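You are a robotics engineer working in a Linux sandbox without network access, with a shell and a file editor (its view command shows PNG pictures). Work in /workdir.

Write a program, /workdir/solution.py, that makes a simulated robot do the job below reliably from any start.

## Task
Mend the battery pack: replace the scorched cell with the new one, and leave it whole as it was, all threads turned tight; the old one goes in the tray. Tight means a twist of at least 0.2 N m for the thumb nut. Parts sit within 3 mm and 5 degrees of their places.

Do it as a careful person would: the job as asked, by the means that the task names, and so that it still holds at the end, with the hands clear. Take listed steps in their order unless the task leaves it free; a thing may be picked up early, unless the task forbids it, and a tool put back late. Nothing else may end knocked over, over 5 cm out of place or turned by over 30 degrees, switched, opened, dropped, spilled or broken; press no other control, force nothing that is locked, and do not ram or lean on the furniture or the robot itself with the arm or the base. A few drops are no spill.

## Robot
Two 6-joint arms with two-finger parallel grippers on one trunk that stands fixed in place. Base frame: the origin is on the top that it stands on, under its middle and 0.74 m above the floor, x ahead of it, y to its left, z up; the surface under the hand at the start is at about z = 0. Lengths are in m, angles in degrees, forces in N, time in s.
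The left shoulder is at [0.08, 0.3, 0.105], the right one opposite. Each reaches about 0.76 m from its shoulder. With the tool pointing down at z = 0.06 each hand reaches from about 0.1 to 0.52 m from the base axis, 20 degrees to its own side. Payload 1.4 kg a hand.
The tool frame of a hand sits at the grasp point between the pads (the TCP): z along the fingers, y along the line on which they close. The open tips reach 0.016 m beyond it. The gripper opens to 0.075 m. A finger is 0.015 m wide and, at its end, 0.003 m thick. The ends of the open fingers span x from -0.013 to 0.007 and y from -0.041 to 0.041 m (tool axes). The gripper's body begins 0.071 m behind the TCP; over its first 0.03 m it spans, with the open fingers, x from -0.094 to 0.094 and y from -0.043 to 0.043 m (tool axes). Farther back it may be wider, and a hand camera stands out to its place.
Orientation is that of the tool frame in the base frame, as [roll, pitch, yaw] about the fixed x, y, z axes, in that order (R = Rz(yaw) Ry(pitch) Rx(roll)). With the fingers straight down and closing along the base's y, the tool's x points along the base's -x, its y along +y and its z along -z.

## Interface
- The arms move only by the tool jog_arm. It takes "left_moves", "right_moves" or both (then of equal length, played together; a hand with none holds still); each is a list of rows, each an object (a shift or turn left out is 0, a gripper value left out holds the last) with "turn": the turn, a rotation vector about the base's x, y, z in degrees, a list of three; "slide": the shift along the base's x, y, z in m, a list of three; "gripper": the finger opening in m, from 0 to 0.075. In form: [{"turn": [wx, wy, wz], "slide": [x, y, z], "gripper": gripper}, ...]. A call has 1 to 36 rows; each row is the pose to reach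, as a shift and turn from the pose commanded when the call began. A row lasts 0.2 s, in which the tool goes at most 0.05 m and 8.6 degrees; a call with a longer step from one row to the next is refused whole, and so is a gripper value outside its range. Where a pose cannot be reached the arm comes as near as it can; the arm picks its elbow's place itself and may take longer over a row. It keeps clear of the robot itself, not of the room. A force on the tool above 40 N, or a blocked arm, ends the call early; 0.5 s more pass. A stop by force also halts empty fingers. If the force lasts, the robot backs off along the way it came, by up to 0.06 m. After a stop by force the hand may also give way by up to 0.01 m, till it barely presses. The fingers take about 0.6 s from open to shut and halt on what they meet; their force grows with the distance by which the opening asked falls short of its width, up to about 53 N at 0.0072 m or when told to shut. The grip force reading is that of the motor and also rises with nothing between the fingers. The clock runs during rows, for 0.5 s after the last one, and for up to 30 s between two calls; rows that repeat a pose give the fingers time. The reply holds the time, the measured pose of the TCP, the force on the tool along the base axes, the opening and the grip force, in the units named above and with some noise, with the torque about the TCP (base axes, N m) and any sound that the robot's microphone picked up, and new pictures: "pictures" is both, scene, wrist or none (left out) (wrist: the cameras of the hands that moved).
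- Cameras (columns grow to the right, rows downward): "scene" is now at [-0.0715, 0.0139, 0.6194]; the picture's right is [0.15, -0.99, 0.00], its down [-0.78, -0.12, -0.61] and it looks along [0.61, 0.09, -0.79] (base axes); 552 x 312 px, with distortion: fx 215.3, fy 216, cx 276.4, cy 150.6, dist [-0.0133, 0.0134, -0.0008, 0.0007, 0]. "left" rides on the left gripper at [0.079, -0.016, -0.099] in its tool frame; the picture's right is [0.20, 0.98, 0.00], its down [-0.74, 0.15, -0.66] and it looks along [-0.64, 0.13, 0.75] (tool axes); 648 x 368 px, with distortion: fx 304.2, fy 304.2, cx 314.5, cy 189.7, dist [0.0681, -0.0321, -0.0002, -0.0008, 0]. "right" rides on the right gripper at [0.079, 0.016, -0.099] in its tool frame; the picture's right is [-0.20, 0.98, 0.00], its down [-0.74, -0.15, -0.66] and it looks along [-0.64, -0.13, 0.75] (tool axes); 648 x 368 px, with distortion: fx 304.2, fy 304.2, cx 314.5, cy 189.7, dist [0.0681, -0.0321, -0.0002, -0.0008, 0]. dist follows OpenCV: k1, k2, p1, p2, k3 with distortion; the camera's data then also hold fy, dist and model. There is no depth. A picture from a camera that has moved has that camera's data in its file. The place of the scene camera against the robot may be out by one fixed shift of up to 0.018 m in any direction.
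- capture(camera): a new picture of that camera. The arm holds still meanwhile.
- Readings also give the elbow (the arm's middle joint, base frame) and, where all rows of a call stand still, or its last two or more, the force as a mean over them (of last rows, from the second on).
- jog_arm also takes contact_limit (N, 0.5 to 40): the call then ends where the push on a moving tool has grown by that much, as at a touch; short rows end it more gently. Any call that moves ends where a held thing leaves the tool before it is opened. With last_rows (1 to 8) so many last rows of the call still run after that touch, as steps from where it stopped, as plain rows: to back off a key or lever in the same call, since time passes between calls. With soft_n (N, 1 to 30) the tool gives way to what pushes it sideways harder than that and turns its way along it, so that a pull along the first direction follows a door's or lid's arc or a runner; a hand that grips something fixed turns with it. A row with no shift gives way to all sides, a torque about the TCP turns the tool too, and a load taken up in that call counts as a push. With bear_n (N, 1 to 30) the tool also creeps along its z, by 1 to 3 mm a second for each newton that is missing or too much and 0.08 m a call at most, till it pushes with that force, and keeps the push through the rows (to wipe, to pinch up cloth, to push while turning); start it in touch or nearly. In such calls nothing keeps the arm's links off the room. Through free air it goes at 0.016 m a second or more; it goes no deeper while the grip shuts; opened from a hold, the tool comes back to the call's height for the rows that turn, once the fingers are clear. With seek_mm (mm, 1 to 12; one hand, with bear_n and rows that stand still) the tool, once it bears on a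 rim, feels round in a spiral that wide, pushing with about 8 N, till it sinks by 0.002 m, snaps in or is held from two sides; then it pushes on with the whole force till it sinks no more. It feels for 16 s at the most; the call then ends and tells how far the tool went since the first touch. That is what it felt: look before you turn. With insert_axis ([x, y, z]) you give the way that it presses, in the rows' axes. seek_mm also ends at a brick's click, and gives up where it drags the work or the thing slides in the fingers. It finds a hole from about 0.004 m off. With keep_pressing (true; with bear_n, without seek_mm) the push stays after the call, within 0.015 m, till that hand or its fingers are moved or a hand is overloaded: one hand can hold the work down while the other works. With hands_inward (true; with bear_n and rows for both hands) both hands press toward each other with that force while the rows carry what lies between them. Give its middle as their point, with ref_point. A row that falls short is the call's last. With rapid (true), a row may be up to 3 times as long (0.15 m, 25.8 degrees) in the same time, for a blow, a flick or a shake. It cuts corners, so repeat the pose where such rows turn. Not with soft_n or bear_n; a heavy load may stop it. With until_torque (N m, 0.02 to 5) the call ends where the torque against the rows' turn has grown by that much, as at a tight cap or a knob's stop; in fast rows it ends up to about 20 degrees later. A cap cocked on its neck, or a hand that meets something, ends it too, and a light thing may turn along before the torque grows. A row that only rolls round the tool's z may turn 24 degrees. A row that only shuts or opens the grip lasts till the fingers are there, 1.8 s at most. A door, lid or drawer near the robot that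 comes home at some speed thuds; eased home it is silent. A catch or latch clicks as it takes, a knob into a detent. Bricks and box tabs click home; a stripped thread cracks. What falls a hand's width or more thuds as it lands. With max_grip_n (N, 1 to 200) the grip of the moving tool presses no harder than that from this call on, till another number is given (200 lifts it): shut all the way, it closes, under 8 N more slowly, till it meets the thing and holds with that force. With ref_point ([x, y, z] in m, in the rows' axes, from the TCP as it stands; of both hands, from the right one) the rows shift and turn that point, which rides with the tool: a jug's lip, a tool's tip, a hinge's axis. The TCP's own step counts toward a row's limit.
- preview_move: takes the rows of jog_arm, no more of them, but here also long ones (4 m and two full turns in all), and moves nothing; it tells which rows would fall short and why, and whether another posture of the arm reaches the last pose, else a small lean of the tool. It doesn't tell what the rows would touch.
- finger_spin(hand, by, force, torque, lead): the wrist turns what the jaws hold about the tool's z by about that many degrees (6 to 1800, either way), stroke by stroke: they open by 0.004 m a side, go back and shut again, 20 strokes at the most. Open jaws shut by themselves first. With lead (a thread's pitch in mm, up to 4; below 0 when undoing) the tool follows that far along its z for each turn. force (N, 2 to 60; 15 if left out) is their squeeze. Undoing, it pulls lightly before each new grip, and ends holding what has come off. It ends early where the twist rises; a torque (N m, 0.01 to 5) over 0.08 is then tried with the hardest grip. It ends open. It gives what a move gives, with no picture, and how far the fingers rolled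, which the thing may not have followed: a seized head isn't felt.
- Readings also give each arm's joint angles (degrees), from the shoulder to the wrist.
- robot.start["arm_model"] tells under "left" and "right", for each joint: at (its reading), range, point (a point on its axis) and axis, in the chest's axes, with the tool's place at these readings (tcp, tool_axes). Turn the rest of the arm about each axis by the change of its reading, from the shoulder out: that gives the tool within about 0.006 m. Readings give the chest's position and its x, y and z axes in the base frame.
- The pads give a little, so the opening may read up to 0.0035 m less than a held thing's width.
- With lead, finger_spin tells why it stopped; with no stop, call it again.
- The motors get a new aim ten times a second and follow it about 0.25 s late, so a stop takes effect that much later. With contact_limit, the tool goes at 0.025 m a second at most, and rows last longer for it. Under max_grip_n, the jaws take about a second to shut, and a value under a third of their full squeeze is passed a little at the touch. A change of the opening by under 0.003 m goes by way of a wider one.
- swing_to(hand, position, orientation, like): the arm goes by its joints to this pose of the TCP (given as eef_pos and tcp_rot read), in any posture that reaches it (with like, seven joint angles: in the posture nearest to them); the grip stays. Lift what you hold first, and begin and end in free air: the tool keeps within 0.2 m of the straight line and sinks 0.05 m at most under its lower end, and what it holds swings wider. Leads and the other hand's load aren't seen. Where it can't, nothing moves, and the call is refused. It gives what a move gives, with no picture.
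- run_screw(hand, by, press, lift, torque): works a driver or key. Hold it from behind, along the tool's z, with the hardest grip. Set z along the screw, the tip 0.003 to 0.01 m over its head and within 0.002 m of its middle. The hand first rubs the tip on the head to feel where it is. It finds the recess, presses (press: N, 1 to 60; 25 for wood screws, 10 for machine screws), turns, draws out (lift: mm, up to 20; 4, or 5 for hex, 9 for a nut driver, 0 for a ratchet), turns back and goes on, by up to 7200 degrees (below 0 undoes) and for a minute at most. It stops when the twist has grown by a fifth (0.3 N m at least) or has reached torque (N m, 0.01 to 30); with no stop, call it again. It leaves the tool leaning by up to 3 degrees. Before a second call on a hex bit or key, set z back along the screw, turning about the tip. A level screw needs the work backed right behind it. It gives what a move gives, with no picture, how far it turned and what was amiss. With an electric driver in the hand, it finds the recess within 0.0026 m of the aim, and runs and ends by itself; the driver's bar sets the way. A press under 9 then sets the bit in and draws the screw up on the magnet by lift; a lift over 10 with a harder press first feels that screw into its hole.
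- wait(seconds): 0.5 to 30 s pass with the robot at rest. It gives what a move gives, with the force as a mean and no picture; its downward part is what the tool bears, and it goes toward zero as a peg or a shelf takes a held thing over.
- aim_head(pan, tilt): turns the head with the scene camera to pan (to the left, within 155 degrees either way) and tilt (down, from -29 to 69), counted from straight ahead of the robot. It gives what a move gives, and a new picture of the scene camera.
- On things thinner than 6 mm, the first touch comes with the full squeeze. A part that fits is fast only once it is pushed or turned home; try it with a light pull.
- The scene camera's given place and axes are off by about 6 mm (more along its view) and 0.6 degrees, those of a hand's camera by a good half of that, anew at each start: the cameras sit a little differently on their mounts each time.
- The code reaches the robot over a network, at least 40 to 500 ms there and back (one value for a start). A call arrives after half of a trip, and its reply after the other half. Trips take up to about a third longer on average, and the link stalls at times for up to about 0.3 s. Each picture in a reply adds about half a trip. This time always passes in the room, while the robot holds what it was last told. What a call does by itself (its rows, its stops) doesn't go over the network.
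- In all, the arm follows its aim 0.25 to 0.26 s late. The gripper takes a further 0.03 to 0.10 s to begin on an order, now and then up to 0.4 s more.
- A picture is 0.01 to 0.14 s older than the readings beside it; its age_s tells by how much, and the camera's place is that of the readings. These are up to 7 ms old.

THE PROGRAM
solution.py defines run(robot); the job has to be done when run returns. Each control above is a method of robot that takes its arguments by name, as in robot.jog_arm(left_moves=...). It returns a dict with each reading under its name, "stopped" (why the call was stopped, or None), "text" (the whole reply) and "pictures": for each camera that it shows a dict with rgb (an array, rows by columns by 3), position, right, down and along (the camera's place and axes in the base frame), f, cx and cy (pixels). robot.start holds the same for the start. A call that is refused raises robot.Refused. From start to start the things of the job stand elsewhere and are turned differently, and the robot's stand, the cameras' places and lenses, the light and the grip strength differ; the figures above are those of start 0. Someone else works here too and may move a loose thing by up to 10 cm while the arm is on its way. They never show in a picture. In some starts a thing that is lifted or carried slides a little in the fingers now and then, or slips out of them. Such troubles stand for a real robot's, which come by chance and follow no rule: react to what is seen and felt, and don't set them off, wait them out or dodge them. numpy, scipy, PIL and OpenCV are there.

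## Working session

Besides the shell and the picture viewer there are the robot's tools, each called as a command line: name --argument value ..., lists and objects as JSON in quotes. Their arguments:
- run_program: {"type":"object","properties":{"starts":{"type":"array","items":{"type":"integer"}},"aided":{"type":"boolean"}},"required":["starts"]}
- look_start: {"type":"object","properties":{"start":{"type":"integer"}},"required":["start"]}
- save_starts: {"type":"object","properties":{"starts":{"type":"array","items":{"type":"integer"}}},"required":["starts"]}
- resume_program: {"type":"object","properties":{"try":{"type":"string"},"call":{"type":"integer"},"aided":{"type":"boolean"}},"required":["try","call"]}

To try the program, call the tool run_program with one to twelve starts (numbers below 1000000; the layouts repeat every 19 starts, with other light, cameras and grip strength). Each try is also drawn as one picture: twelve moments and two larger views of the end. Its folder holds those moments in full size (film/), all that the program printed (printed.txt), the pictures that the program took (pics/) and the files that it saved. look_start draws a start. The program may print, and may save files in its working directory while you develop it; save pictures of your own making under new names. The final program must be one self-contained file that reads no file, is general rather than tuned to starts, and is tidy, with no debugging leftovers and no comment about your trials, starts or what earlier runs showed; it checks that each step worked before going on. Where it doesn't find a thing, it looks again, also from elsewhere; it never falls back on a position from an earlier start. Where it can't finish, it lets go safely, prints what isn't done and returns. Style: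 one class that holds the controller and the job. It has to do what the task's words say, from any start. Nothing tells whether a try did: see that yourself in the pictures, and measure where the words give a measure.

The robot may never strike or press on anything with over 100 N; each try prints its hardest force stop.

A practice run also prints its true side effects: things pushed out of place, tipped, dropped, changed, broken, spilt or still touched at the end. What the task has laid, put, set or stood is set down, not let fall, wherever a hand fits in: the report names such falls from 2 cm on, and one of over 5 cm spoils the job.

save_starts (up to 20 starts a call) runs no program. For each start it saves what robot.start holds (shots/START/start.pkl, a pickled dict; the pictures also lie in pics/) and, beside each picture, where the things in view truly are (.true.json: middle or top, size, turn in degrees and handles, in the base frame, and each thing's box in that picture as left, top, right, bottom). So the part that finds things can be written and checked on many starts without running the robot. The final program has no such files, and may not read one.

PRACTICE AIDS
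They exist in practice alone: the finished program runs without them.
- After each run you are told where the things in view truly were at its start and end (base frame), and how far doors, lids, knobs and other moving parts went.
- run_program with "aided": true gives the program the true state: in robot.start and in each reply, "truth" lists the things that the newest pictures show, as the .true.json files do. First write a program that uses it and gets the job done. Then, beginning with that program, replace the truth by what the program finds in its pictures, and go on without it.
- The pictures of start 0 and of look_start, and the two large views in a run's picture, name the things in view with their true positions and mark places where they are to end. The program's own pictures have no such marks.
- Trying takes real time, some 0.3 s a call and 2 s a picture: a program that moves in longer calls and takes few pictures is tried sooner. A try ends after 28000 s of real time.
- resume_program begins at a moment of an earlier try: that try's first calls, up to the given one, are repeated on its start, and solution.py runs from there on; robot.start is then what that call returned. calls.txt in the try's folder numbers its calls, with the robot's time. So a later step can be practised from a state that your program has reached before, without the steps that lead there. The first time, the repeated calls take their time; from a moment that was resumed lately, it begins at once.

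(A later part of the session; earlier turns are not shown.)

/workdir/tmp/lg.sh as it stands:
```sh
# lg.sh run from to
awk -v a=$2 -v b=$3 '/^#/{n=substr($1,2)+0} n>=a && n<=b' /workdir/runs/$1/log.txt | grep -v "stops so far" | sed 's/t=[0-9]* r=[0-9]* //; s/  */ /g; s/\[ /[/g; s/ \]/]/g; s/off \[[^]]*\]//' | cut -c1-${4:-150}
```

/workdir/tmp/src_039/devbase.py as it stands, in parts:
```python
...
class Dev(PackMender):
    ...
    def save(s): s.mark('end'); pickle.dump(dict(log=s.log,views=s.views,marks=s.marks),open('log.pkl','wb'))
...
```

View /workdir/runs/041_start58/film.png

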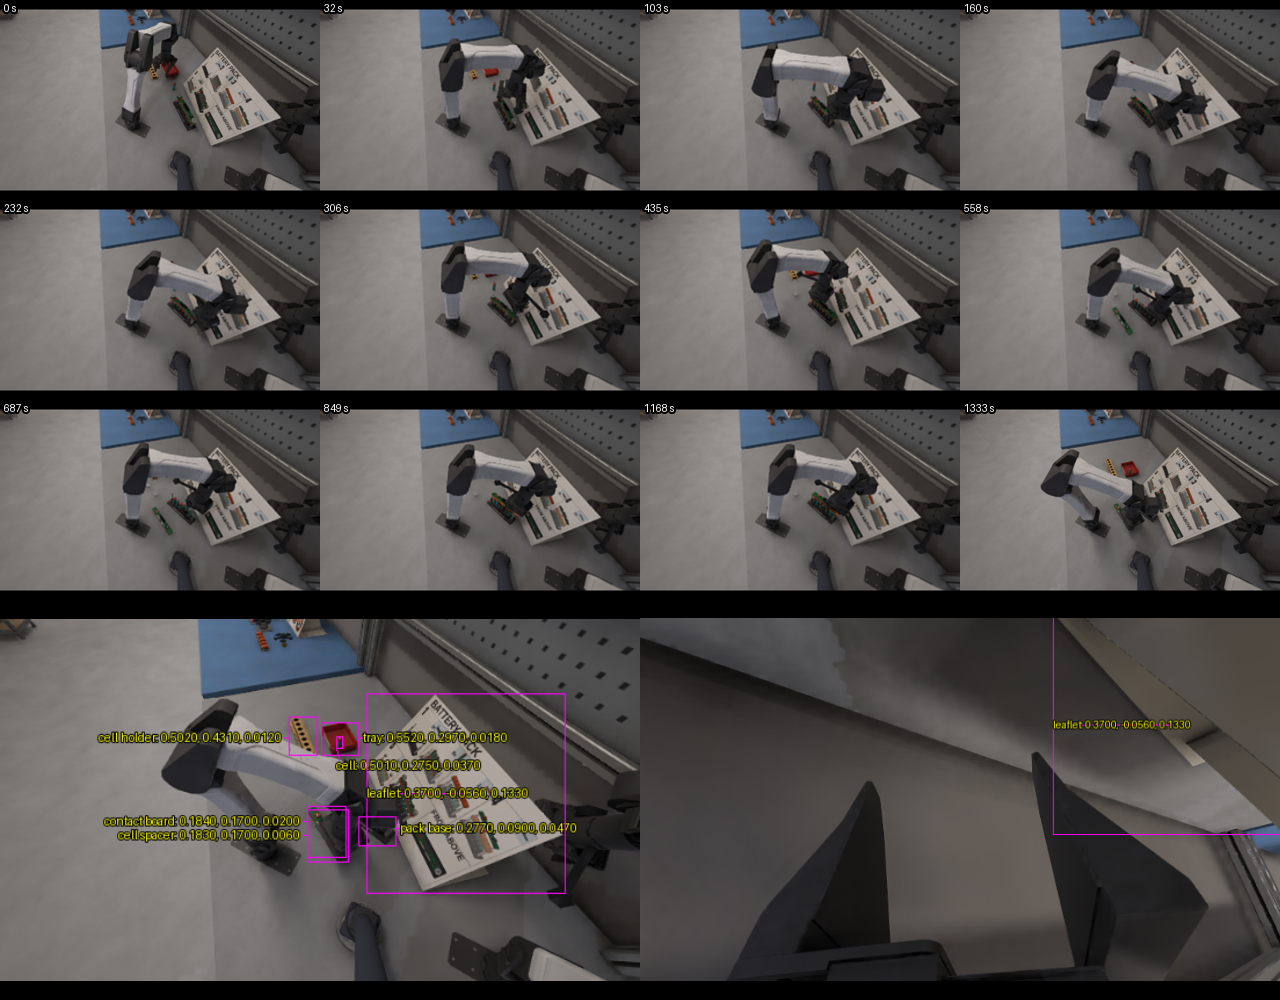

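```bash
cd /workdir && grep -n "slot\|survey\|MARK\|Trying" runs/041_start58/log.txt | cut -c1-200 | head -40; for s in 50 51 52 53 54 55 56 57 58 59 60 61; do echo $s $(grep survey runs/041_start$s/log.txt | tail -1 | cut -d' ' -f5-); grep " slot " runs/041_start$s/log.txt; done
```

```text
1:#0 t=0 r=0 MARK choose_arm
2:#1 t=0 r=17 survey tray 0.79 (544,283 y50) pack 0.53 (249,54 y-135) holder 0.63 (521,399 y26) leaflet 0.72 (302,3 y-140) new cell 0.62 (391,176 y-9)
3:#2 t=0 r=28 MARK get_bearings
6:    slot 2 [ 0.71  0.76 -0.17  0.75  0.76  0.73]
7:#5 t=9 r=139 survey tray 0.79 (544,283 y50) pack 0.53 (249,54 y-135) holder 0.63 (521,399 y26) leaflet 0.72 (302,3 y-140) new cell 0.62 (391,176 y-9)
13:#9 t=49 r=205 MARK bring_pack_near
28:#21 t=84 r=290 MARK stand_up new cell
29:#21 t=84 r=290 MARK take_nut_off 0
67:#64 t=334 r=745 MARK take_nut_off 1
96:#107 t=491 r=1010 MARK take_lid_off
113:#121 t=536 r=1063 MARK discard_old_cell
136:#140 t=586 r=1112 MARK fit_new_cell
200:Trying again: the new cell doesn't go in
230:#226 t=741 r=1283 MARK fit_lid
297:Trying again: the lid doesn't go in
370:Trying again: the lid doesn't go in
402:Trying again: the lid doesn't go home
458:Trying again: the lid doesn't go home
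510:#492 t=1332 r=2277 MARK end
50 tray 0.94 (536,149 y50) pack 0.59 (250,-41 y-90) holder 0.72 (481,273 y48) leaflet 0.66 (477,-54 y-134) new cell 0.63 (354,61 y6)
    slot 3 [ 0.76  0.73  0.76 -0.18  0.72  0.74]
51 tray 0.93 (343,70 y129) pack 0.56 (458,-227 y-56) holder 0.86 (213,19 y138) leaflet 0.68 (571,-170 y-45) new cell 0.60 (334,-148 y-9)
    slot 3 [ 0.74  0.69  0.68 -0.18  0.65  0.67]
52 tray 0.95 (345,-8 y135) pack 0.65 (447,-208 y-20) holder 0.89 (213,-2 y135) leaflet 0.64 (669,-180 y-35) new cell 0.57 (249,-181 y-6)
    slot None [  inf  0.63  0.45 -0.24  0.39  0.29]
    slot 3 [ 0.58  0.66  0.72 -0.12  0.73  0.71]
53 tray 0.95 (403,-155 y129) pack 0.63 (300,-214 y-42) holder 0.87 (127,18 y135) leaflet 0.67 (579,-134 y-39) new cell 0.69 (313,-51 y-9)
    slot 3 [ 0.75  0.68  0.68 -0.12  0.56  0.57]
54 tray 0.93 (345,57 y138) pack 0.61 (290,-237 y-93) holder 0.86 (201,6 y132) leaflet 0.51 (640,-241 y-43) new cell 0.67 (422,-179 y-3)
    slot 3 [ 0.72  0.73  0.71 -0.17  0.7   0.66]
55 tray 0.93 (441,151 y87) pack 0.59 (392,-178 y-141) holder 0.79 (311,218 y90) leaflet 0.66 (516,-169 y-83) new cell 0.60 (265,-155 y-6)
    slot None [  inf   inf  0.26 -0.31  0.37  0.54]
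    slot 3 [ 0.38  0.61  0.56 -0.14  0.72  0.72]
56 tray 0.92 (548,160 y50) pack 0.56 (324,-56 y-108) holder 0.74 (500,303 y48) leaflet 0.59 (353,-388 y-35) new cell 0.61 (403,135 y0)
    slot 3 [ 0.59  0.63  0.68 -0.08  0.61  0.62]
57 tray 0.93 (421,205 y24) pack 0.64 (355,-26 y-120) holder 0.66 (562,342 y50) leaflet 0.67 (513,-3 y-140) new cell 0.62 (472,362 y9)
    slot 3 [ 0.78  0.8   0.81 -0.18  0.82  0.83]
58 tray 0.79 (544,283 y50) pack 0.53 (249,54 y-135) holder 0.63 (521,399 y26) leaflet 0.72 (302,3 y-140) new cell 0.62 (391,176 y-9)
    slot 2 [ 0.71  0.76 -0.17  0.75  0.76  0.73]
59 tray 0.95 (308,26 y132) pack 0.69 (409,-232 y-141) holder 0.86 (167,-25 y138) leaflet 0.63 (608,-171 y-55) new cell 0.55 (128,-108 y-6)
    slot 3 [  inf  0.31  0.45 -0.3   0.5   0.62]
60 tray 0.93 (300,30 y132) pack 0.59 (338,-261 y-48) holder 0.87 (159,-8 y135) leaflet 0.65 (608,-192 y-59) new cell 0.65 (322,-126 y-6)
    slot 3 [ 0.67  0.63  0.61 -0.13  0.59  0.56]
61 tray 0.97 (324,6 y122) pack 0.54 (415,-235 y-23) holder 0.85 (99,45 y135) leaflet 0.68 (495,-14 y-45) new cell 0.62 (233,-181 y-9)
    slot None [ 0.43  0.27  0.31 -0.3    inf   inf]
    slot 3 [ 0.6   0.66  0.66 -0.13  0.68  0.7 ]
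```

```bash
cd /workdir && cat src/vision.py
```

```text
# ---------------------------------------------------------------- fitting shapes to pictures

def develop(picture, frame):
    """A picture freed of distortion and colour cast, with its camera's frame."""
    lens = np.array([[picture["f"], 0, picture["cx"]],
                     [0, picture.get("fy", picture["f"]), picture["cy"]], [0, 0, 1]])
    height, width = picture["rgb"].shape[:2]
    maps = cv2.initUndistortRectifyMap(lens, np.asarray(picture.get("dist", np.zeros(5)), float),
                                       None, lens, (width, height), cv2.CV_32FC1)
    rgb = cv2.remap(picture["rgb"].astype(np.float32), *maps, cv2.INTER_CUBIC).clip(0) + 8
    seen = (maps[0] > 1) & (maps[0] < width - 2) & (maps[1] > 1) & (maps[1] < height - 2)
    pixels = rgb[::4, ::4][seen[::4, ::4]]
    light = pixels.mean(1)
    pixels = pixels[(light > np.percentile(light, 35)) & (np.ptp(pixels, axis=1) < 0.4 * light)]
    rgb /= np.median(pixels, axis=0)
    return Record(rgb=rgb, tone=tones(cv2.GaussianBlur(rgb, (0, 0), 0.7)), lens=lens, seen=seen,
                  frame=frame)


def tones(rgb):
    return np.log(np.stack([rgb.mean(-1), rgb[..., 0] / rgb[..., 1], rgb[..., 2] / rgb[..., 1]], -1))


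def likeness(tone, paint):
    off = (tone - PAINT[paint]) / LEEWAY[paint]
    off[..., 0] *= np.where(off[..., 0] < 0, 0.7, 1)
    return np.exp(-0.5 * (off ** 2).sum(-1))


def project(view, points):
    local = apply(inverse(view.frame), points)
    depth = np.maximum(local[..., 2:], 0.005)
    return local[..., :2] / depth * np.diag(view.lens)[:2] + view.lens[:2, 2]


def rays(view, pixels):
    plane = (np.asarray(pixels) - view.lens[:2, 2]) / np.diag(view.lens)[:2]
    return np.concatenate([plane, np.ones_like(plane[..., :1])], -1) @ view.frame[:3, :3].T


def on_level(view, pixels, height):
    way = rays(view, pixels)
    return view.frame[:3, 3] + way * (height - view.frame[2, 3]) / np.minimum(way[..., 2:], -1e-3)


def sample(image, pixels):
    grid = pixels.reshape(-1, 2).T[::-1]
    layers = image.reshape(*image.shape[:2], -1)
    values = [ndimage.map_coordinates(layers[..., k], grid, np.float32, order=1)
              for k in range(layers.shape[2])]
    return np.stack(values, -1).reshape(*pixels.shape[:-1], *image.shape[2:])


def visible(view, pixels):
    index = np.rint(pixels).astype(int)
    inside = index.clip(0, np.array(view.seen.shape[::-1]) - 1)
    return view.seen[inside[..., 1], inside[..., 0]] & (index == inside).all(-1)


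def cast(view, bodies, pixels):
    """Depth, paint and body number of what the pixels would show of (shape, frame) bodies."""
    depth = np.full(len(pixels), 9.0)
    paint, owner = np.full(len(pixels), TABLE), np.full(len(pixels), -1)
    for number, (shape, frame) in enumerate(bodies):
        eye = apply(inverse(frame), view.frame[:3, 3])
        way = (rays(view, pixels) @ frame[:3, :3])[:, None] + 1e-12
        start = eye[:2] - shape[:, :2]
        sides = (np.stack([-shape[:, 2:4], shape[:, 2:4]]) - start)[:, None] / way[..., :2]
        enter, leave = sides.min(0).max(-1), sides.max(0).min(-1)
        square = (way[..., :2] ** 2).sum(-1)
        middle = -(way[..., :2] * start).sum(-1) / square
        chord = middle ** 2 - ((start ** 2).sum(-1) - shape[:, 2] ** 2) / square
        half = np.where(chord > 0, np.sqrt(np.abs(chord)), -1)
        enter = np.where(shape[:, 7] > 0, middle - half, enter)
        leave = np.where(shape[:, 7] > 0, middle + half, leave)
        levels = (shape[:, 4:6].T - eye[2])[:, None] / way[..., 2]
        enter, leave = np.maximum(enter, levels.min(0)), np.minimum(leave, levels.max(0))
        enter = np.where((enter < leave) & (enter > 0), enter, 9.0)
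        nearer = enter.min(1) < depth
        depth[nearer] = enter.min(1)[nearer]
        paint[nearer] = shape[enter.argmin(1), 6][nearer]
        owner[nearer] = number
    return depth, paint, owner


def outline(shape, eye, step):
    """Points on the edges of a shape, their directions and their solids, in the shape's frame."""
    points, ways, solids = [], [], []
    for number, (x, y, a, b, foot, top, _, is_round) in enumerate(shape):
        lines = []
        if is_round:
            angle = np.linspace(0, 2 * np.pi, max(10, int(2 * np.pi * a / step)), endpoint=False)
            ring = np.stack([np.cos(angle), np.sin(angle), 0 * angle], -1)
            for level in (foot, top):
                points.append(ring * a + [x, y, level])
                ways.append(np.cross(Z, ring))
            offset = eye[:2] - [x, y]
            half = np.arccos(min(1, a / max(np.hypot(*offset), 1e-6)))
            corners = [(x + a * np.cos(t), y + a * np.sin(t))
                       for t in np.arctan2(offset[1], offset[0]) + np.array([-half, half])]
        else:
            corners = [(x - a, y - b), (x + a, y - b), (x + a, y + b), (x - a, y + b)]
            lines = [((*corners[k - 1], level), (*corners[k], level))
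                     for k in range(4) for level in ((top,) if top - foot < MM else (foot, top))]
        for begin, end in np.array(lines + [((*c, foot), (*c, top)) for c in corners]):
            length = np.linalg.norm(end - begin)
            margin = min(2 * MM, length / 4)
            along = np.linspace(margin, length - margin, int(length / step))
            points.append(begin + along[:, None] * (end - begin) / length)
            ways.append(np.tile((end - begin) / length, (len(along), 1)))
        solids += [number] * (sum(map(len, points)) - len(solids))
    return np.vstack(points), np.vstack(ways), np.array(solids)


def normals(view, points, ways):
    pixels = project(view, points)
    along = project(view, points + ways * 1e-4) - pixels
    along /= np.linalg.norm(along, axis=1, keepdims=True) + 1e-12
    return pixels, along[:, ::-1] * [1, -1]


def borders(view, shape, frame, others):
    """The visible borders between two paints: points, directions and the paints at both sides."""
    eye = apply(inverse(frame), view.frame[:3, 3])
    step = 3.5 * np.linalg.norm(eye - [0, 0, shape[:, 5].max()]) / view.lens[0, 0]
    points, ways, solids = outline(shape, eye, step)
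    pixels, across = normals(view, apply(frame, points), ways @ frame[:3, :3].T)
    keep = visible(view, pixels + 3 * across) & visible(view, pixels - 3 * across)
    points, ways, solids, pixels, across = (a[keep] for a in (points, ways, solids, pixels, across))
    probes = pixels + np.array([-2.5, -0.3, 0.3, 2.5])[:, None, None] * across
    depth, paint, owner = (a.reshape(4, -1) for a in
                           cast(view, [(shape, frame)] + list(others), probes.reshape(-1, 2)))
    own = apply(inverse(view.frame) @ frame, points)[:, 2]
    touch = (np.abs(depth - own) < 0.025 * own) & (paint == shape[solids, 6]) & (owner == 0)
    keep = ((touch[1] | touch[2]) & (depth[1:3].min(0) > 0.975 * own) & (paint[1] != paint[2])
            & (paint[0] == paint[1]) & (paint[2] == paint[3]))
    return Record(points=points[keep], ways=ways[keep], paints=paint[1:3, keep], solids=solids[keep])


def match(view, pixels, across, paints, reach):
    """Per border point: how far off the likeliest edge lies, in pixels, and how sure that is."""
    offsets = np.arange(-reach - 3, reach + 4.0)
    line = pixels[:, None] + offsets[:, None] * across[:, None]
    along = (across[:, ::-1] * [1, -1])[:, None]
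    profile = sum(sample(view.rgb, line + k * along) for k in (-1, 0, 1)) / 3 + 1e-3
    tone = tones(profile)
    colour = np.exp(np.stack([PAINT[:, 1], 0 * PAINT[:, 1], PAINT[:, 2]], -1))
    colour *= (np.exp(PAINT[:, 0]) / colour.mean(1))[:, None]
    change = colour[paints[1]] - colour[paints[0]]
    change[np.isin(paints, (TABLE, METAL, MIRROR)).all(0)] = 1
    change /= np.linalg.norm(change, axis=1, keepdims=True)
    rise, lighter = profile[:, 4:-2] - profile[:, 2:-4], change.mean(1, keepdims=True)
    shading = rise.sum(-1) * lighter
    telling = np.abs(np.diff(PAINT[paints, 0], axis=0)).T > 0.65
    slope = (rise * (change - lighter)[:, None]).sum(-1) + np.where(telling, shading, np.abs(shading))
    peak = np.zeros(slope.shape, bool)
    peak[:, 1:-1] = (slope[:, 1:-1] >= slope[:, :-2]) & (slope[:, 1:-1] > slope[:, 2:])
    strength = (np.maximum(slope, 0) / (0.3 + 0.7 * profile[:, 3:-3].mean(-1).clip(0, 1))) ** 2
    sides = (likeness(tone[:, 1:-5], paints[0][:, None]) + 0.05) \
        * (likeness(tone[:, 5:-1], paints[1][:, None]) + 0.05)
    clear = visible(view, line[:, 1:-5]) & visible(view, line[:, 5:-1])
    score = peak * clear * strength / (strength + 0.12 ** 2) * sides ** 0.5
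    best = (score * np.exp(-0.7 * (offsets[3:-3] / reach) ** 2)).argmax(1).clip(1, 2 * reach - 1)
    row = np.arange(len(best))
    before, at, after = (slope[row, best + k] for k in (-1, 0, 1))
    fine = (0.5 * (before - after) / np.minimum(before - 2 * at + after, -1e-6)).clip(-0.5, 0.5)
    return best - reach + fine, score[row, best]


def fit(view, shape, guess, doubt, others=(), reaches=(9, 6, 4, 3, 2), start=None, edges=None):
    """Moves a shape from a guess, as far as the doubt allows, till its edges meet the picture's."""
    frame = guess if start is None else start
    belief = np.diag(doubt ** -2.0) if doubt.ndim == 1 else np.linalg.inv(doubt)
    result = Record(frame=frame, support=0.0, count=0, certainty=np.zeros((6, 6)))
    for reach in reaches:
        found = edges or borders(view, shape, frame, others)
        if len(found.points) < 8:
            break
        pixels, across = normals(view, apply(frame, found.points), found.ways @ frame[:3, :3].T)
        offset, sure = match(view, pixels, across, found.paints, reach)
        goal = pixels + offset[:, None] * across
        for tolerance in (1.5, 1.0, 0.7, 0.6):
            now = project(view, apply(frame, found.points))
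            miss = ((goal - now) * across).sum(1)
            slopes = np.stack([((project(view, apply(nudged(frame, 1e-5 * e), found.points)) - now)
                                * across).sum(1) / 1e-5 for e in np.eye(6)], 1)
            weight = sure * (1 - (miss / (tolerance * reach + 0.3)).clip(-1, 1) ** 2) ** 2 \
                / (0.4 * reach + 0.4) ** 2
            certainty = slopes.T @ (weight[:, None] * slopes)
            frame = nudged(frame, np.linalg.solve(
                certainty + belief, slopes.T @ (weight * miss) + belief @ difference(guess, frame)))
        good = (sure > 0.15) & (np.abs(miss) < 1)
        result = Record(frame=frame, support=good.mean(), count=good.sum(), certainty=certainty,
                        edges=found, goal=goal, across=across, sure=sure, miss=miss)
    return result


def best_of(fits, enough):
    """The first of these fits that has enough support, or else the one that has most."""
    best = None
    for found in fits:
        best = found if best is None or found.support > best.support else best
        if best.support > enough:
            break
    return best


def best_fit(view, shape, guess, doubt, others):
    """The best of fits begun along the line of sight, where shadows and reflections mislead."""
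    away = (guess[:3, 3] - view.frame[:3, 3]) * [1, 1, 0]
    return best_of((fit(view, shape, shifted(*step * away) @ guess, doubt, others, reaches=(7, 5, 3, 2))
                    for step in np.array([0, 6, 12, -6, 18]) * MM / np.linalg.norm(away)), 0.85)


def grain(view):
    """Per pixel: how much lighter it is than its surroundings, and the edge in it as a doubled direction."""
    light = view.tone[..., 0]
    steep = sum(ndimage.gaussian_filter(light, 1.0, order) * unit for order, unit in (((0, 1), 1), ((1, 0), 1j)))
    edge = steep ** 2 / (np.abs(steep) ** 2 + 0.015 ** 2)
    spot = (light - cv2.GaussianBlur(light, (0, 0), 12)).clip(-0.4, 0) * 2.5
    return cv2.GaussianBlur(np.dstack([spot, edge.real, edge.imag]), (0, 0), 0.8)


def template(view, shape, frame, others):
    """Points on a shape and round it, evenly shared among the paints, with the look they should have."""
    corners = project(view, apply(frame, skin(shape))).clip(-200, 850)
    step = max(1, np.ptp(corners, axis=0).prod() ** 0.5 / 40)
    low, high = corners.min(0) - 3 * step, corners.max(0) + 3 * step
    pixels = np.stack(np.meshgrid(*(np.arange(a, b, step) for a, b in zip(low, high))), -1)
    depth, paint, owner = (a.reshape(pixels.shape[:2])
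                           for a in cast(view, [(shape, frame), *others], pixels.reshape(-1, 2)))
    depth = np.where(owner < 0, ndimage.minimum_filter(np.where(owner == 0, depth, 9), 7), depth)
    points = view.frame[:3, 3] + rays(view, pixels) * depth[..., None]
    groups = [np.random.default_rng(0).permutation(points[(paint == p) & (owner <= 0) & (depth < 9)])[:60]
              for p in range(len(PAINT))]
    if shape[0, 6] != METAL:
        return np.vstack(groups), np.repeat(PAINT * HUES, list(map(len, groups)), axis=0)
    rims = borders(view, shape, frame, others)
    edge = (normals(view, apply(frame, rims.points), rims.ways @ frame[:3, :3].T)[1] @ [1, 1j]) ** 2
    plain = np.vstack([groups[TABLE][:30], groups[MIRROR][:30]])
    return (np.vstack([plain, groups[BLACK], apply(frame, rims.points)]),
            np.vstack([0 * plain, 0 * groups[BLACK] - X, np.stack([0 * edge.real, edge.real, edge.imag], -1)]))


def search(view, shape, guess, span, turns=(0,), others=()):
    """The place on the level near a guess where the shape matches best, and that match, up to 1."""
    best, place = 0.0, guess
    size = np.linalg.norm(guess[:3, 3] - view.frame[:3, 3]) / view.lens[0, 0]
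    image = grain(view) if shape[0, 6] == METAL else view.tone * HUES
    image = np.pad(np.dstack([image, np.ones(view.seen.shape)]) * view.seen[..., None],
                   ((1, 1), (1, 1), (0, 0))).astype(np.float32)
    for turn in turns:
        frame = nudged(guess, np.r_[0, 0, 0, Z * turn])
        points, wanted = template(view, shape, frame, others)
        if len(points) < 20:
            continue
        wanted[:, 0] -= wanted[:, 0].mean()
        centre = np.zeros(3)
        coarse = max(3 * size, span / 16)
        for reach, step in ((span, coarse), (0.7 * coarse, coarse / 3)):
            axis = np.arange(-np.ceil(reach / step), np.ceil(reach / step) + 1) * step
            shifts = centre + np.stack(combine(axis, axis, [0]), -1)
            at = (project(view, points + shifts[:, None]) + 1.5).clip(0, np.array(image.shape[1::-1]) - 1)
            values = image[at[..., 1].astype(int), at[..., 0].astype(int)]
            got, seen = values[..., :-1], values[..., -1]
            got[..., 0] -= seen * (got[..., 0].sum(1) / (seen.sum(1) + 1e-6))[:, None]
            score = 2 * (got * wanted).sum((1, 2)) / ((got ** 2).sum((1, 2))
                                                      + (0.4 + 0.6 * seen) @ (wanted ** 2).sum(1) + 1e-6)
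            centre = shifts[score.argmax()]
        if score.max() > best:
            best, place = score.max(), nudged(frame, np.r_[centre, 0, 0, 0])
    return place, best


def scan(view, shape, paint, rests):
    """The best match in the whole picture, in each way of resting, tried at blobs of a paint or holes in metal."""
    height = rests[0][2, 3] + shape[shape[:, 6] == paint][0, 4:6].mean() * rests[0][2, 2]
    ground = on_level(view, np.dstack(np.indices(view.seen.shape)[::-1]), height)
    near = view.seen & (ground[..., 0] > 0) & (np.hypot(ground[..., 0], ground[..., 1]) < 0.8)
    if paint == METAL:
        around = ndimage.grey_closing(view.tone, (13, 13, 1))
        blobs, blur, count = (around - view.tone)[..., 0] * likeness(around, METAL), 2.5, 12
    else:
        size = np.linalg.norm(np.median(ground[near], axis=0) - view.frame[:3, 3]) / view.lens[0, 0]
        blobs, blur, count = likeness(view.tone, paint), max(1.5, 0.7 * bounds(shape)[0, 3] / size), 5
    blobs = cv2.GaussianBlur(near * blobs, (0, 0), blur)
    peaks = np.argwhere((blobs == ndimage.maximum_filter(blobs, 15)) & (blobs > 1.5 / count * blobs.max()))
    found = [(shifted(0.3) @ rests[0], 0.0)]
    for row, column in sorted(peaks, key=lambda peak: -blobs[tuple(peak)])[:count]:
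        for rest in rests:
            turns = [0] if shape[:, 7].all() and abs(rest[2, 2]) > 0.9 else np.arange(0, 360, 15) * DEG
            guess = shifted(*ground[row, column, :2]) @ rest
            found.append(search(view, shape, guess, 0.02 + 0.6 * bounds(shape)[0, 2], turns))
    place, score = max(found, key=lambda match: match[1])
    return search(view, shape, place, 0.012, np.arange(-9, 10, 3) * DEG) if score else found[0]


def hide(view, points, margin=1, grey=False):
    """Masks out the part of a picture that these points enclose, or only what is grey in it."""
    hull = cv2.convexHull(np.rint(project(view, points).clip(-5000, 5000)).astype(np.int32))
    hidden = cv2.fillConvexPoly(np.zeros(view.seen.shape, np.uint8), hull, 1)
    hidden = cv2.dilate(hidden, np.ones((2 * margin + 1,) * 2)) > 0
    view.seen = view.seen & ~(hidden & (np.abs(view.tone[..., 1:]).sum(-1) < (0.2 if grey else 9)))


def cover(view, shape, frame):
    hide(view, apply(frame, outline(shape, Z, 0.008)[0]))


def camera_frame(picture):
    axes = np.stack([picture["right"], picture["down"], picture["along"]], 1)
    return pose(picture["position"], Rotation.from_matrix(axes).as_matrix())
```

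```bash
cd /workdir && ls runs/041_start56 runs/041_start56/pics; cat tmp/vw.py; python3 -c "
from PIL import Image
import glob
f=sorted(glob.glob('runs/041_start56/pics/*scene*.png'));print(f)
im=Image.open(f[-1]); im.resize((im.width*2,im.height*2),Image.LANCZOS).save('tmp/m.png')"
```

```text
runs/041_start56:
calls.txt
film
film.png
log.pkl
log.txt
pics
printed.txt
solution.py

runs/041_start56/pics:
000_left.json
000_left.png
000_right.json
000_right.png
000_scene.json
000_scene.png
001_scene.json
001_scene.png
002_left.json
002_left.png
005_left.json
005_left.png
006_scene.json
006_scene.png
009_left.json
009_left.png
011_left.json
011_left.png
exec(open('/workdir/tmp/dev.py').read())
V,L=load(sys.argv[1]); ims=[]
for n in map(int,sys.argv[2:]):
    n=min(V,key=lambda k:abs(k-n)); v=V[n]; shape=np.vstack(list(v.fitted.values()))
    e=borders(v,shape,v.pack,[]); r=Record(edges=e,frame=v.pack,sure=np.zeros(len(e.points)),miss=np.zeros(len(e.points)))
    im=draw(v,[r],1).copy(); cv2.putText(im,str(n),(5,20),0,0.7,(255,255,0),2); ims.append(im)
grid(ims,3 if len(ims)>4 else 2)
['runs/041_start56/pics/000_scene.png', 'runs/041_start56/pics/001_scene.png', 'runs/041_start56/pics/006_scene.png']
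```

View /workdir/tmp/m.png

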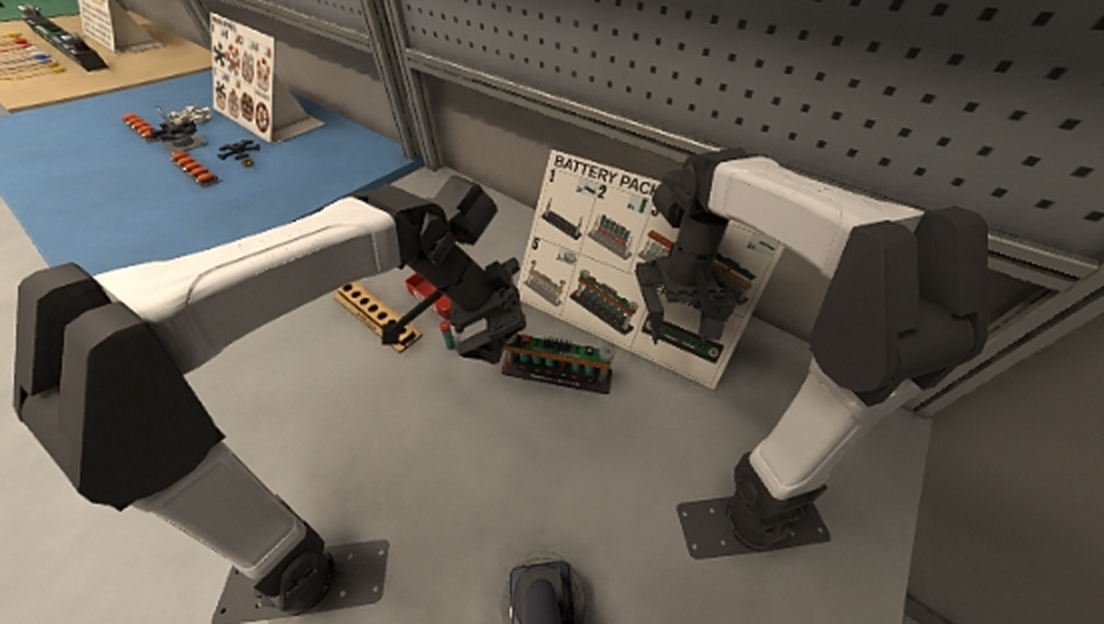

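```bash
cd /workdir && bash tmp/lg.sh 041_start58 2 22 170; bash tmp/lg.sh 041_start58 107 160 150; cat tmp/dev.py
```

```text
#2 MARK get_bearings
#3 travel to [225. 79. 145.] [-52. 1. 98. 71. 1. -8.] room 25 miss [-0.3 -1.1 -0.1 -0.1 -0.4 -0.2]
#4 pack 0.72 671 [0. 0. 6.2 -4.7 0.2 0.1]  at [256.4 65.1] 47.9
 slot 2 [0.71 0.76 -0.17 0.75 0.76 0.73]
#5 survey tray 0.79 (544,283 y50) pack 0.53 (249,54 y-135) holder 0.63 (521,399 y26) leaflet 0.72 (302,3 y-140) new cell 0.62 (391,176 y-9)
#6 travel to [237. 60. 140.] [-48. 7. 93. 77. -2. -63.] room 30 miss [0.3 2.1 -0.4 -0.5 0.6 0.4]
#7 pack poor 0.63 428 [-0.2 0.2 -0. 0.3 -0.3 0.1]
#7 pack 0.63 428 [-0.2 0.2 -0. 0.3 -0.3 0.1]  at [255.4 64.8] 47.5
#8 travel to [274. 131. 160.] [-41. -2. 98. 78. -11. 62.] room 32 miss [0.3 -2.7 2. -0.9 -0.4 -0.3]
#9 pack 0.79 553 [0.4 -0.9 0.4 -0.3 -0. -0.]  at [256. 65.2] 47.9
#9 MARK bring_pack_near
#10 travel to [256. 65. 118.] [-43. 4. 101. 73. -2. -91.] room 9 miss [0.4 1.7 -2.7 -0.6 -0.1 0.3]
#11 pack poor 0.43 214 [-0.8 -0.9 0.6 -0.8 0.6 -0.2]
#11 pack 0.43 214 [-0.8 -0.9 0.6 -0.8 0.6 -0.2]  at [256.6 66.] 48.1
#12 move [256.6 66. 78.5] miss [0.3 -0.6 1.1 -0.3 0.4 -0.1] F [0.5, -0.6, 0.9]
#13 move [256.6 66. 78.5] miss [-0.3 0.2 0.2 0. -0.1 0.2] F [0.9, -0.4, 1.0]
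#14 grip 0.000 tool [256.2 65.6 78.2] F [-1.4, -0.6, -0.3] [0.0, -0.04, -0.01] gap 0.0266 55.4
#15 move [256.2 65.6 92.2] miss [-0.1 -5. 7.8 -1.3 -0.4 -0.2] F [-0.9, 0.8, -5.1]
#16 move [256.2 65.6 87.2] miss [-0.6 -0.9 1.6 -0.6 0.1 -0.] F [-1.0, 2.1, -6.2]
#17 move [255.6 84.7 87.2] miss [0.7 -1.9 3.1 -0.7 -0.1 0.3] F [-0.9, 0.6, -6.4]
#18 touch [255.6 84.7 71.2] miss [0.2 -0.2 -7.1 0.2 0.1 0.1] F [-1.0, 0.4, -2.6]
#19 grip 0.039 tool [255.8 81.5 79.7] F [1.5, -1.3, -0.3] [0.07, 0.02, 0.0] gap 0.0383 0.0
#20 move [255.8 81.5 114.7] miss [-2.1 7. -12.4 2.4 1. -0.1] F [0.9, -0.9, 1.2]
#21 pack poor 0.52 275 [-1.2 -1.6 1.1 -0.5 0.1 -0.1]
#21 pack 0.52 275 [-1.2 -1.6 1.1 -0.5 0.1 -0.1]  at [255.2 85.4] 62.8
#21 MARK stand_up new cell
#21 MARK take_nut_off 0
#107 move [337.3 362.1 59.5] miss [1.1 -2.1 2.8 -0. 0.2 0.3] F [0.3, 0.4, -0.3]
#107 MARK take_lid_off
#108 travel to [253. 59. 118.] [-59. 10. 94. 73. -3. 52.] room 9 miss [-0.8 0.7 -1. -0.1 -0.4 -0.3]
#109 pack poor 0.45 196 [1. -0.7 0.5 0.1 0. 0.2]
#109 pack 0.45 196 [1. -0.7 0.5 0.1 0. 0.2]  at [261.6 77.5] 68.9
#110 move [254.4 58.8 82.5] miss [0.5 -0.7 0.7 -0.1 0. -0.1] F [0.2, 0.5, 1.1]
#111 pack poor 0.45 251 [-0.3 0.4 0.7 0.2 -0.2 0.1]
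#111 pack 0.45 251 [-0.3 0.4 0.7 0.2 -0.2 0.1]  at [261.3 77.] 68.9
#112 move [254.1 58.3 78.5] miss [-0.8 -1.3 0.3 0.1 0.1 -0.1] F [-1.2, 0.3, -1.7]
#113 move [254.1 58.3 78.5] miss [-0.3 -0.4 -0.2 -0.1 -0.1 0.] F [-0.4, 1.6, -1.4]
#114 grip 0.000 tool [254.5 58.9 78.7] F [-0.8, 1.4, 0.1] [0.03, -0.05, 0.04] gap 0.0264 32.7
#115 move [254.5 58.9 118.7] miss [-1. 1.7 2.1 0. 0. 0.] F [2.5, -1.0, -0.4]
#116 travel to [150. 143. 38.] [-74. -15. 137. 55. -3. 46.] room 17 miss [0.9 -1.4 0.2 -0.1 -0. 0.1]
#117 in hand lid 0.33 113 [0. 0. 0. 0. 0. 0.] [19.3 0. 18.2]
#118 touch [150.3 143.2 14.2] miss [0.5 0.7 -5. -0.1 0.1 0.2] F [0.9, -1.6, 3.2]
#119 touch [149.9 142.6 18.7] miss [0.6 -0.1 -2. 0.2 -0. -0.] F [0.6, -0.4, -0.6]
#120 grip 0.040 tool [149.2 142.7 20.7] F [0.2, 0.0, -0.5] [-0.04, -0.01, 0.0] gap 0.0404 0.1
#121 move [149.2 142.7 60.7] miss [-0.1 1.7 -2.5 0.3 0.1 -0.] F [0.7, -0.2, 0.9]
#121 MARK discard_old_cell
#122 travel to [257. 66. 113.] [-58. 9. 97. 71. -3. 53.] room 4 miss [0.3 0.4 2.1 -0.5 -0.2 0.]
#123 pack poor 0.64 397 [-8.1 -21.2 -0.5 -0. 0.3 0.2]
#123 pack 0.64 397 [-8.1 -21.2 -0.5 -0. 0.3 0.2]  at [254.4 55.6] 69.0
#124 travel to [250. 45. 113.] [-61. 12. 93. 71. -2. 49.] room 4 miss [0.3 -0.2 -2.3 0.3 0.6 -0.2]
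#125 pack poor 0.58 341 [-1.1 -0. 0. 0.3 0.1 0.]
#125 pack 0.58 341 [-1.1 -0. 0. 0.3 0.1 0.]  at [254.3 54.9] 69.1
#126 move [250.1 44.1 77.] miss [1.4 -2.5 1.9 -0.2 -0.3 0.2] F [-2.2, 2.2, -2.2]
#127 pack poor 0.54 409 [-1.1 0.8 -0. 0. 0.1 -0.1]
#127 pack 0.54 409 [-1.1 0.8 -0. 0. 0.1 -0.1]  at [253.9 55.1] 69.0
#128 move [249.8 44.4 73.] miss [0.5 0.2 -2.1 0.2 0.1 0.1] F [0.3, -0.4, -1.1]
#129 move [249.8 44.4 73.] miss [-0.4 0.7 0.4 0.1 -0. 0.] F [-2.1, 3.1, -0.9]
#130 grip 0.000 tool [250.1 43.3 72.5] F [-0.2, 0.7, -0.3] [0.02, -0.02, -0.07] gap 0.0173 33.5
#131 move [250.1 43.3 104.5] miss [-1.4 0. 1.9 -0.4 -0.3 -0.2] F [0.0, -1.2, -2.0]
#132 move [209.5 59.4 102.6] miss [0.4 -1.3 -0.7 -0.1 -0.1 0.2] F [0.1, 1.9, -2.1]
#133 travel to [506. 278. 115.] [-7. 34. 61. 81. -3. 106.] room 6 miss [-1.6 1.2 -1.4 0.4 0.2 -0.3]
#134 sight tray True 0.79 103 [1.5 5.6 -4.2 0.6 -0.3 -4.7] at [553. 299.3 -4.2]
#135 travel to [506. 278. 115.] [-7. 34. 62. 81. -3. 106.] room 19 miss [0.8 -0.1 4.1 0. -0.6 -0.3]
#136 in hand old cell 0.69 53 [-0.5 -0.1 -0.6 0.2 -1.4 0.] [0.6 -0.1 33.4]
#137 touch [505.5 277.9 65.9] miss [2.3 1.8 -2. 0.5 -0.1 0.3] F [1.4, 0.0, 1.0]
#138 touch [503.2 276.1 67.4] miss [1.3 1.1 -0.8 0. 0.1 0.2] F [3.7, -0.4, -0.2]
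#139 grip 0.031 tool [501.3 275.1 67.9] F [-1.3, 0.6, -0.9] [-0.01, -0.03, -0.01] gap 0.0311 0.1
#140 move [501.3 275.1 107.9] miss [-0.2 0.1 -3. 0. 0.5 0.2] F [-0.2, 1.1, -0.6]
#140 MARK fit_new_cell
#141 travel to [398. 187. 104.] [-25. 17. 89. 71. -3. 74.] room 22 miss [-0.5 0.8 0.3 -0.2 -0.2 0.3]
#142 sight new cell True 0.91 118 [-0.3 6.2 -1.6 -0.1 -0.1 0.] at [397.9 193.2 30.9]
#143 move [397.9 193.2 75.4] miss [0.7 -1.1 0.6 -0.2 -0.1 -0.2] F [-2.8, 1.4, -1.3]
#144 refine new cell 0.89 131 [-0.1 0.1 -1.6 0.2 0.1 0.]
#145 move [397.8 193.2 63.7] miss [0.5 0.5 -3.2 0.1 0.4 0.1] F [0.3, 0.3, 0.7]
#146 move [397.8 193.2 63.7] miss [-1.3 0.4 -0.4 0.3 0.3 -0.1] F [-2.4, 0.8, -0.6]
#147 grip 0.000 tool [399.5 192.2 64.1] F [0.0, -0.1, -0.1] [0.0, 0.04, 0.01] gap 0.0171 32.7
#148 travel to [207. 60. 105.] [-67. 5. 103. 68. -3. 44.] room -3 miss [-0.4 -0.3 1.7 -0.5 -0.4 0.2]
#149 in hand new cell 0.94 103 [-0.8 0.5 0.7 -0.3 0.2 0.] [0.1 0.5 35.5]
#149 pack 0.73 326 [-1.7 -0.1 0.1 -0.1 0.1 -0.1]  at [253.5 55.2] 69.0
#150 move [248.8 44.9 106.] miss [0.6 0.5 0.4 0.2 0.4 -0.] F [-0.4, 0.5, 0.1]
#151 in hand new cell 0.81 65 [0.7 -0.1 -0.3 -0.1 1. 0.] [0.8 0.4 35.1]
#151 pack poor 0.59 189 [7.2 17.5 -0.2 0.3 0.4 0.1]
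#151 pack 0.59 189 [7.2 17.5 -0.2 0.3 0.4 0.1]  at [261.2 70.7] 69.0
#152 move [256.7 60.3 101.1] miss [1.7 3.6 0. 0.7 -0.8 -0.1] F [0.2, -4.0, 0.8]
#153 move [256.7 60.3 101.1] miss [2.1 0.9 1.7 0.3 -0.5 0.1] F [0.1, -1.1, -0.9]
#154 move [256.7 60.3 101.1] miss [0.6 0.6 -0.1 0.2 -0.4 -0.] F [-0.7, -1.3, -0.3]
#155 touch [256.7 60.3 89.1] miss [-0.1 0.8 -7. 0.4 -0. 0.] F [-1.1, -1.8, 2.6]
#156 move [256.7 60.8 101.1] miss [1.4 -1.3 2.5 0.1 -0.2 0.] F [-1.4, -0.6, -1.9]
#157 move [256.7 60.8 101.1] miss [-0.2 -0.5 -1.5 0.2 0.1 0.] F [-1.5, -0.2, -0.6]
#158 move [256.7 60.8 101.1] miss [0.2 -0.6 -0.8 -0.1 0.2 -0.3] F [-1.8, 1.5, -2.2]
#159 touch [256.7 60.8 89.1] miss [-1.3 1.1 -6.7 -0.2 0.3 -0.1] F [0.0, -1.0, 2.7]
#160 move [256.7 60.8 101.1] miss [-1.6 -0.2 -0.6 -0.5 0.1 -0.] F [-1.0, 0.2, -0.9]
import pickle,sys,time
for f in ('geom','kin','model','shapes','vision'): exec(open(f'/workdir/src/{f}.py').read())
def camframe(p): return pose(p['position'],Rotation.from_matrix(np.c_[p['right'],p['down'],p['along']]).as_matrix())
def toolframe(r,h): return pose(r[h+'_eef_pos'],Rotation.from_euler('xyz',r[h+'_tcp_rot'],degrees=True).as_matrix())
def draw(view,res,sc=2,crop=None):
    im=(np.clip(view.rgb*0.6,0,1)**0.8*255).astype(np.uint8)[:,:,::-1].copy(); im[~view.seen]=(im[~view.seen]*0.7+[50,0,0]).astype(np.uint8)
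    im=cv2.resize(im,None,fx=sc,fy=sc,interpolation=cv2.INTER_CUBIC)
    for r in res:
        if not hasattr(r,'edges'): continue
        px=project(view,apply(r.frame,r.edges.points))
        for p,s,m in zip(px,r.sure,r.miss):
            c=(0,255,255) if s>0.15 and abs(m)<1 else (255,0,255)
            cv2.circle(im,(int(((p[0]+.5)*sc-.5)*8),int(((p[1]+.5)*sc-.5)*8)),6,c,-1,cv2.LINE_AA,3)
    return im[::-1,::-1]
def grid(ims,cols,out='/workdir/tmp/m.png'):
    H=max(i.shape[0] for i in ims);W=max(i.shape[1] for i in ims)
    ims=[cv2.copyMakeBorder(np.ascontiguousarray(i),0,H-i.shape[0],0,W-i.shape[1],0) for i in ims]
    while len(ims)%cols: ims.append(np.zeros_like(ims[0]))
    cv2.imwrite(out,np.vstack([np.hstack(ims[i:i+cols]) for i in range(0,len(ims),cols)]))
np.set_printoptions(precision=2,suppress=True,linewidth=170)
def show(d): return np.r_[d[:3]*1000,np.degrees(d[3:])].round(2)
def bundle(views,frames,build,par,free,iters=4,reaches=(4,3,2,2),others=None):
    """build(par)->shape (or list per view); refine par[free] and the frames"""
    par=dict(par); frames=list(frames)
    for it in range(iters):
        n=len(free); H=np.eye(n)/2.0**2; g=np.zeros(n); fits=[]
        for k,v in enumerate(views):
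            sh=np.array(build(par,k)); f=fit(v,sh,frames[k],spread(10,10,10,5,5,5),reaches=(reaches[it],)*2,others=others[k] if others else ()); frames[k]=f.frame; fits.append(f)
            if f.count<30: continue
            e=f.edges; S=sh[e.solids]
            c=np.c_[S[:,:2],S[:,4]]; h=np.c_[S[:,2:4],S[:,5]-S[:,4]]; u=(e.points-c)/h
            now=project(v,apply(f.frame,e.points)); miss=((f.goal-now)*f.across).sum(1)
            Jp=[]
            for name in free:
                q=dict(par); q[name]+=0.01; S=np.array(build(q,k))[e.solids]
                pts=np.c_[S[:,:2],S[:,4]]+u*np.c_[S[:,2:4],S[:,5]-S[:,4]]
                Jp.append(((project(v,apply(f.frame,pts))-now)*f.across).sum(1)/0.01)
            Jp=np.array(Jp).T
            Jf=np.stack([((project(v,apply(nudged(f.frame,1e-5*d),e.points))-now)*f.across).sum(1)/1e-5 for d in np.eye(6)],1)
            w=f.sure*(1-(miss/(reaches[it]+0.3)).clip(-1,1)**2)**2
            A=Jf.T@(w[:,None]*Jf)+np.eye(6)*1e2; B=Jf.T@(w[:,None]*Jp)
            H+=Jp.T@(w[:,None]*Jp)-B.T@np.linalg.solve(A,B); g+=Jp.T@(w*miss)-B.T@np.linalg.solve(A,Jf.T@(w*miss))
        d=np.linalg.solve(H,g)
        for name,x in zip(free,d): par[name]+=x
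        print('it',it,'support',np.round([f.support for f in fits],2))
    sd=np.sqrt(np.diag(np.linalg.inv(H)))
    print(', '.join(f'{n}={par[n]:.2f}({s:.2f})' for n,s in zip(free,sd)))
    return par,fits
def load(run,only=None):
    L=pickle.load(open(f'/workdir/runs/{run}/log.pkl','rb')); out={}
    for v in L['views'] if only is None else [min(L['views'],key=lambda v:abs(v['n']-n)) for n in only]:
        p=dict(v['pic']); p['rgb']=cv2.imdecode(p['rgb'],1); w=develop(p,v['frame']); w.seen=np.unpackbits(v['seen'])[:w.seen.size].reshape(w.seen.shape)>0
        w.raw=p['rgb']; w.__dict__.update({k:x for k,x in v.items() if k not in('pic','seen','frame')}); out[v['n']]=w
    return out,L
def plain(v,sc=1): 
    im=draw(v,[],sc).copy(); cv2.putText(im,str(v.n),(5,20),0,0.7,(255,255,0),2); return im
def crop(v,point,half=40,sc=6,res=()):
    c=np.rint(project(v,np.array([point]))[0]).astype(int); im=draw(v,res,sc)[::-1,::-1]
    im=cv2.copyMakeBorder(np.ascontiguousarray(im),*[half*sc]*4,0); c=c.clip(0,[647,367])
    o=np.ascontiguousarray(im[c[1]*sc:(c[1]+2*half)*sc,c[0]*sc:(c[0]+2*half)*sc][::-1,::-1])
    d=apply(inverse(v.frame),point)[2]; cv2.line(o,(10,30),(10+int(0.01/d*v.lens[0,0]*sc),30),(255,255,0),2); cv2.putText(o,str(v.n),(5,20),0,0.6,(255,255,0),1); return o
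```

save_starts --starts '[56,58,54,200,201,202,203,204,205,206,207,208,209,210,211,212,213,214,215,216]'

```text
shots/56: start.pkl, pics/000_scene.true.json, pics/000_right.true.json, pics/000_left.true.json
shots/58: start.pkl, pics/000_scene.true.json, pics/000_right.true.json, pics/000_left.true.json
shots/54: start.pkl, pics/000_scene.true.json, pics/000_right.true.json, pics/000_left.true.json
shots/200: start.pkl, pics/000_scene.true.json, pics/000_right.true.json, pics/000_left.true.json
shots/201: start.pkl, pics/000_scene.true.json, pics/000_right.true.json, pics/000_left.true.json
shots/202: start.pkl, pics/000_scene.true.json, pics/000_right.true.json, pics/000_left.true.json
shots/203: start.pkl, pics/000_scene.true.json, pics/000_right.true.json, pics/000_left.true.json
shots/204: start.pkl, pics/000_scene.true.json, pics/000_right.true.json, pics/000_left.true.json
shots/205: start.pkl, pics/000_scene.true.json, pics/000_right.true.json, pics/000_left.true.json
shots/206: start.pkl, pics/000_scene.true.json, pics/000_right.true.json, pics/000_left.true.json
shots/207: start.pkl, pics/000_scene.true.json, pics/000_right.true.json, pics/000_left.true.json
shots/208: start.pkl, pics/000_scene.true.json, pics/000_right.true.json, pics/000_left.true.json
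shots/209: start.pkl, pics/000_scene.true.json, pics/000_right.true.json, pics/000_left.true.json
shots/210: start.pkl, pics/000_scene.true.json, pics/000_right.true.json, pics/000_left.true.json
shots/211: start.pkl, pics/000_scene.true.json, pics/000_right.true.json, pics/000_left.true.json
shots/212: start.pkl, pics/000_scene.true.json, pics/000_right.true.json, pics/000_left.true.json
shots/213: start.pkl, pics/000_scene.true.json, pics/000_right.true.json, pics/000_left.true.json
shots/214: start.pkl, pics/000_scene.true.json, pics/000_right.true.json, pics/000_left.true.json
shots/215: start.pkl, pics/000_scene.true.json, pics/000_right.true.json, pics/000_left.true.json
shots/216: start.pkl, pics/000_scene.true.json, pics/000_right.true.json, pics/000_left.true.json
```

save_starts --starts '[217,218,219,220,221,222,223,224,225,226,227,228,229,230,231,232,233,234,235,236]'

```text
shots/217: start.pkl, pics/000_scene.true.json, pics/000_right.true.json, pics/000_left.true.json
shots/218: start.pkl, pics/000_scene.true.json, pics/000_right.true.json, pics/000_left.true.json
shots/219: start.pkl, pics/000_scene.true.json, pics/000_right.true.json, pics/000_left.true.json
shots/220: start.pkl, pics/000_scene.true.json, pics/000_right.true.json, pics/000_left.true.json
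shots/221: start.pkl, pics/000_scene.true.json, pics/000_right.true.json, pics/000_left.true.json
shots/222: start.pkl, pics/000_scene.true.json, pics/000_right.true.json, pics/000_left.true.json
shots/223: start.pkl, pics/000_scene.true.json, pics/000_right.true.json, pics/000_left.true.json
shots/224: start.pkl, pics/000_scene.true.json, pics/000_right.true.json, pics/000_left.true.json
shots/225: start.pkl, pics/000_scene.true.json, pics/000_right.true.json, pics/000_left.true.json
shots/226: start.pkl, pics/000_scene.true.json, pics/000_right.true.json, pics/000_left.true.json
shots/227: start.pkl, pics/000_scene.true.json, pics/000_right.true.json, pics/000_left.true.json
shots/228: start.pkl, pics/000_scene.true.json, pics/000_right.true.json, pics/000_left.true.json
shots/229: start.pkl, pics/000_scene.true.json, pics/000_right.true.json, pics/000_left.true.json
shots/230: start.pkl, pics/000_scene.true.json, pics/000_right.true.json, pics/000_left.true.json
shots/231: start.pkl, pics/000_scene.true.json, pics/000_right.true.json, pics/000_left.true.json
shots/232: start.pkl, pics/000_scene.true.json, pics/000_right.true.json, pics/000_left.true.json
shots/233: start.pkl, pics/000_scene.true.json, pics/000_right.true.json, pics/000_left.true.json
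shots/234: start.pkl, pics/000_scene.true.json, pics/000_right.true.json, pics/000_left.true.json
shots/235: start.pkl, pics/000_scene.true.json, pics/000_right.true.json, pics/000_left.true.json
shots/236: start.pkl, pics/000_scene.true.json, pics/000_right.true.json, pics/000_left.true.json
```

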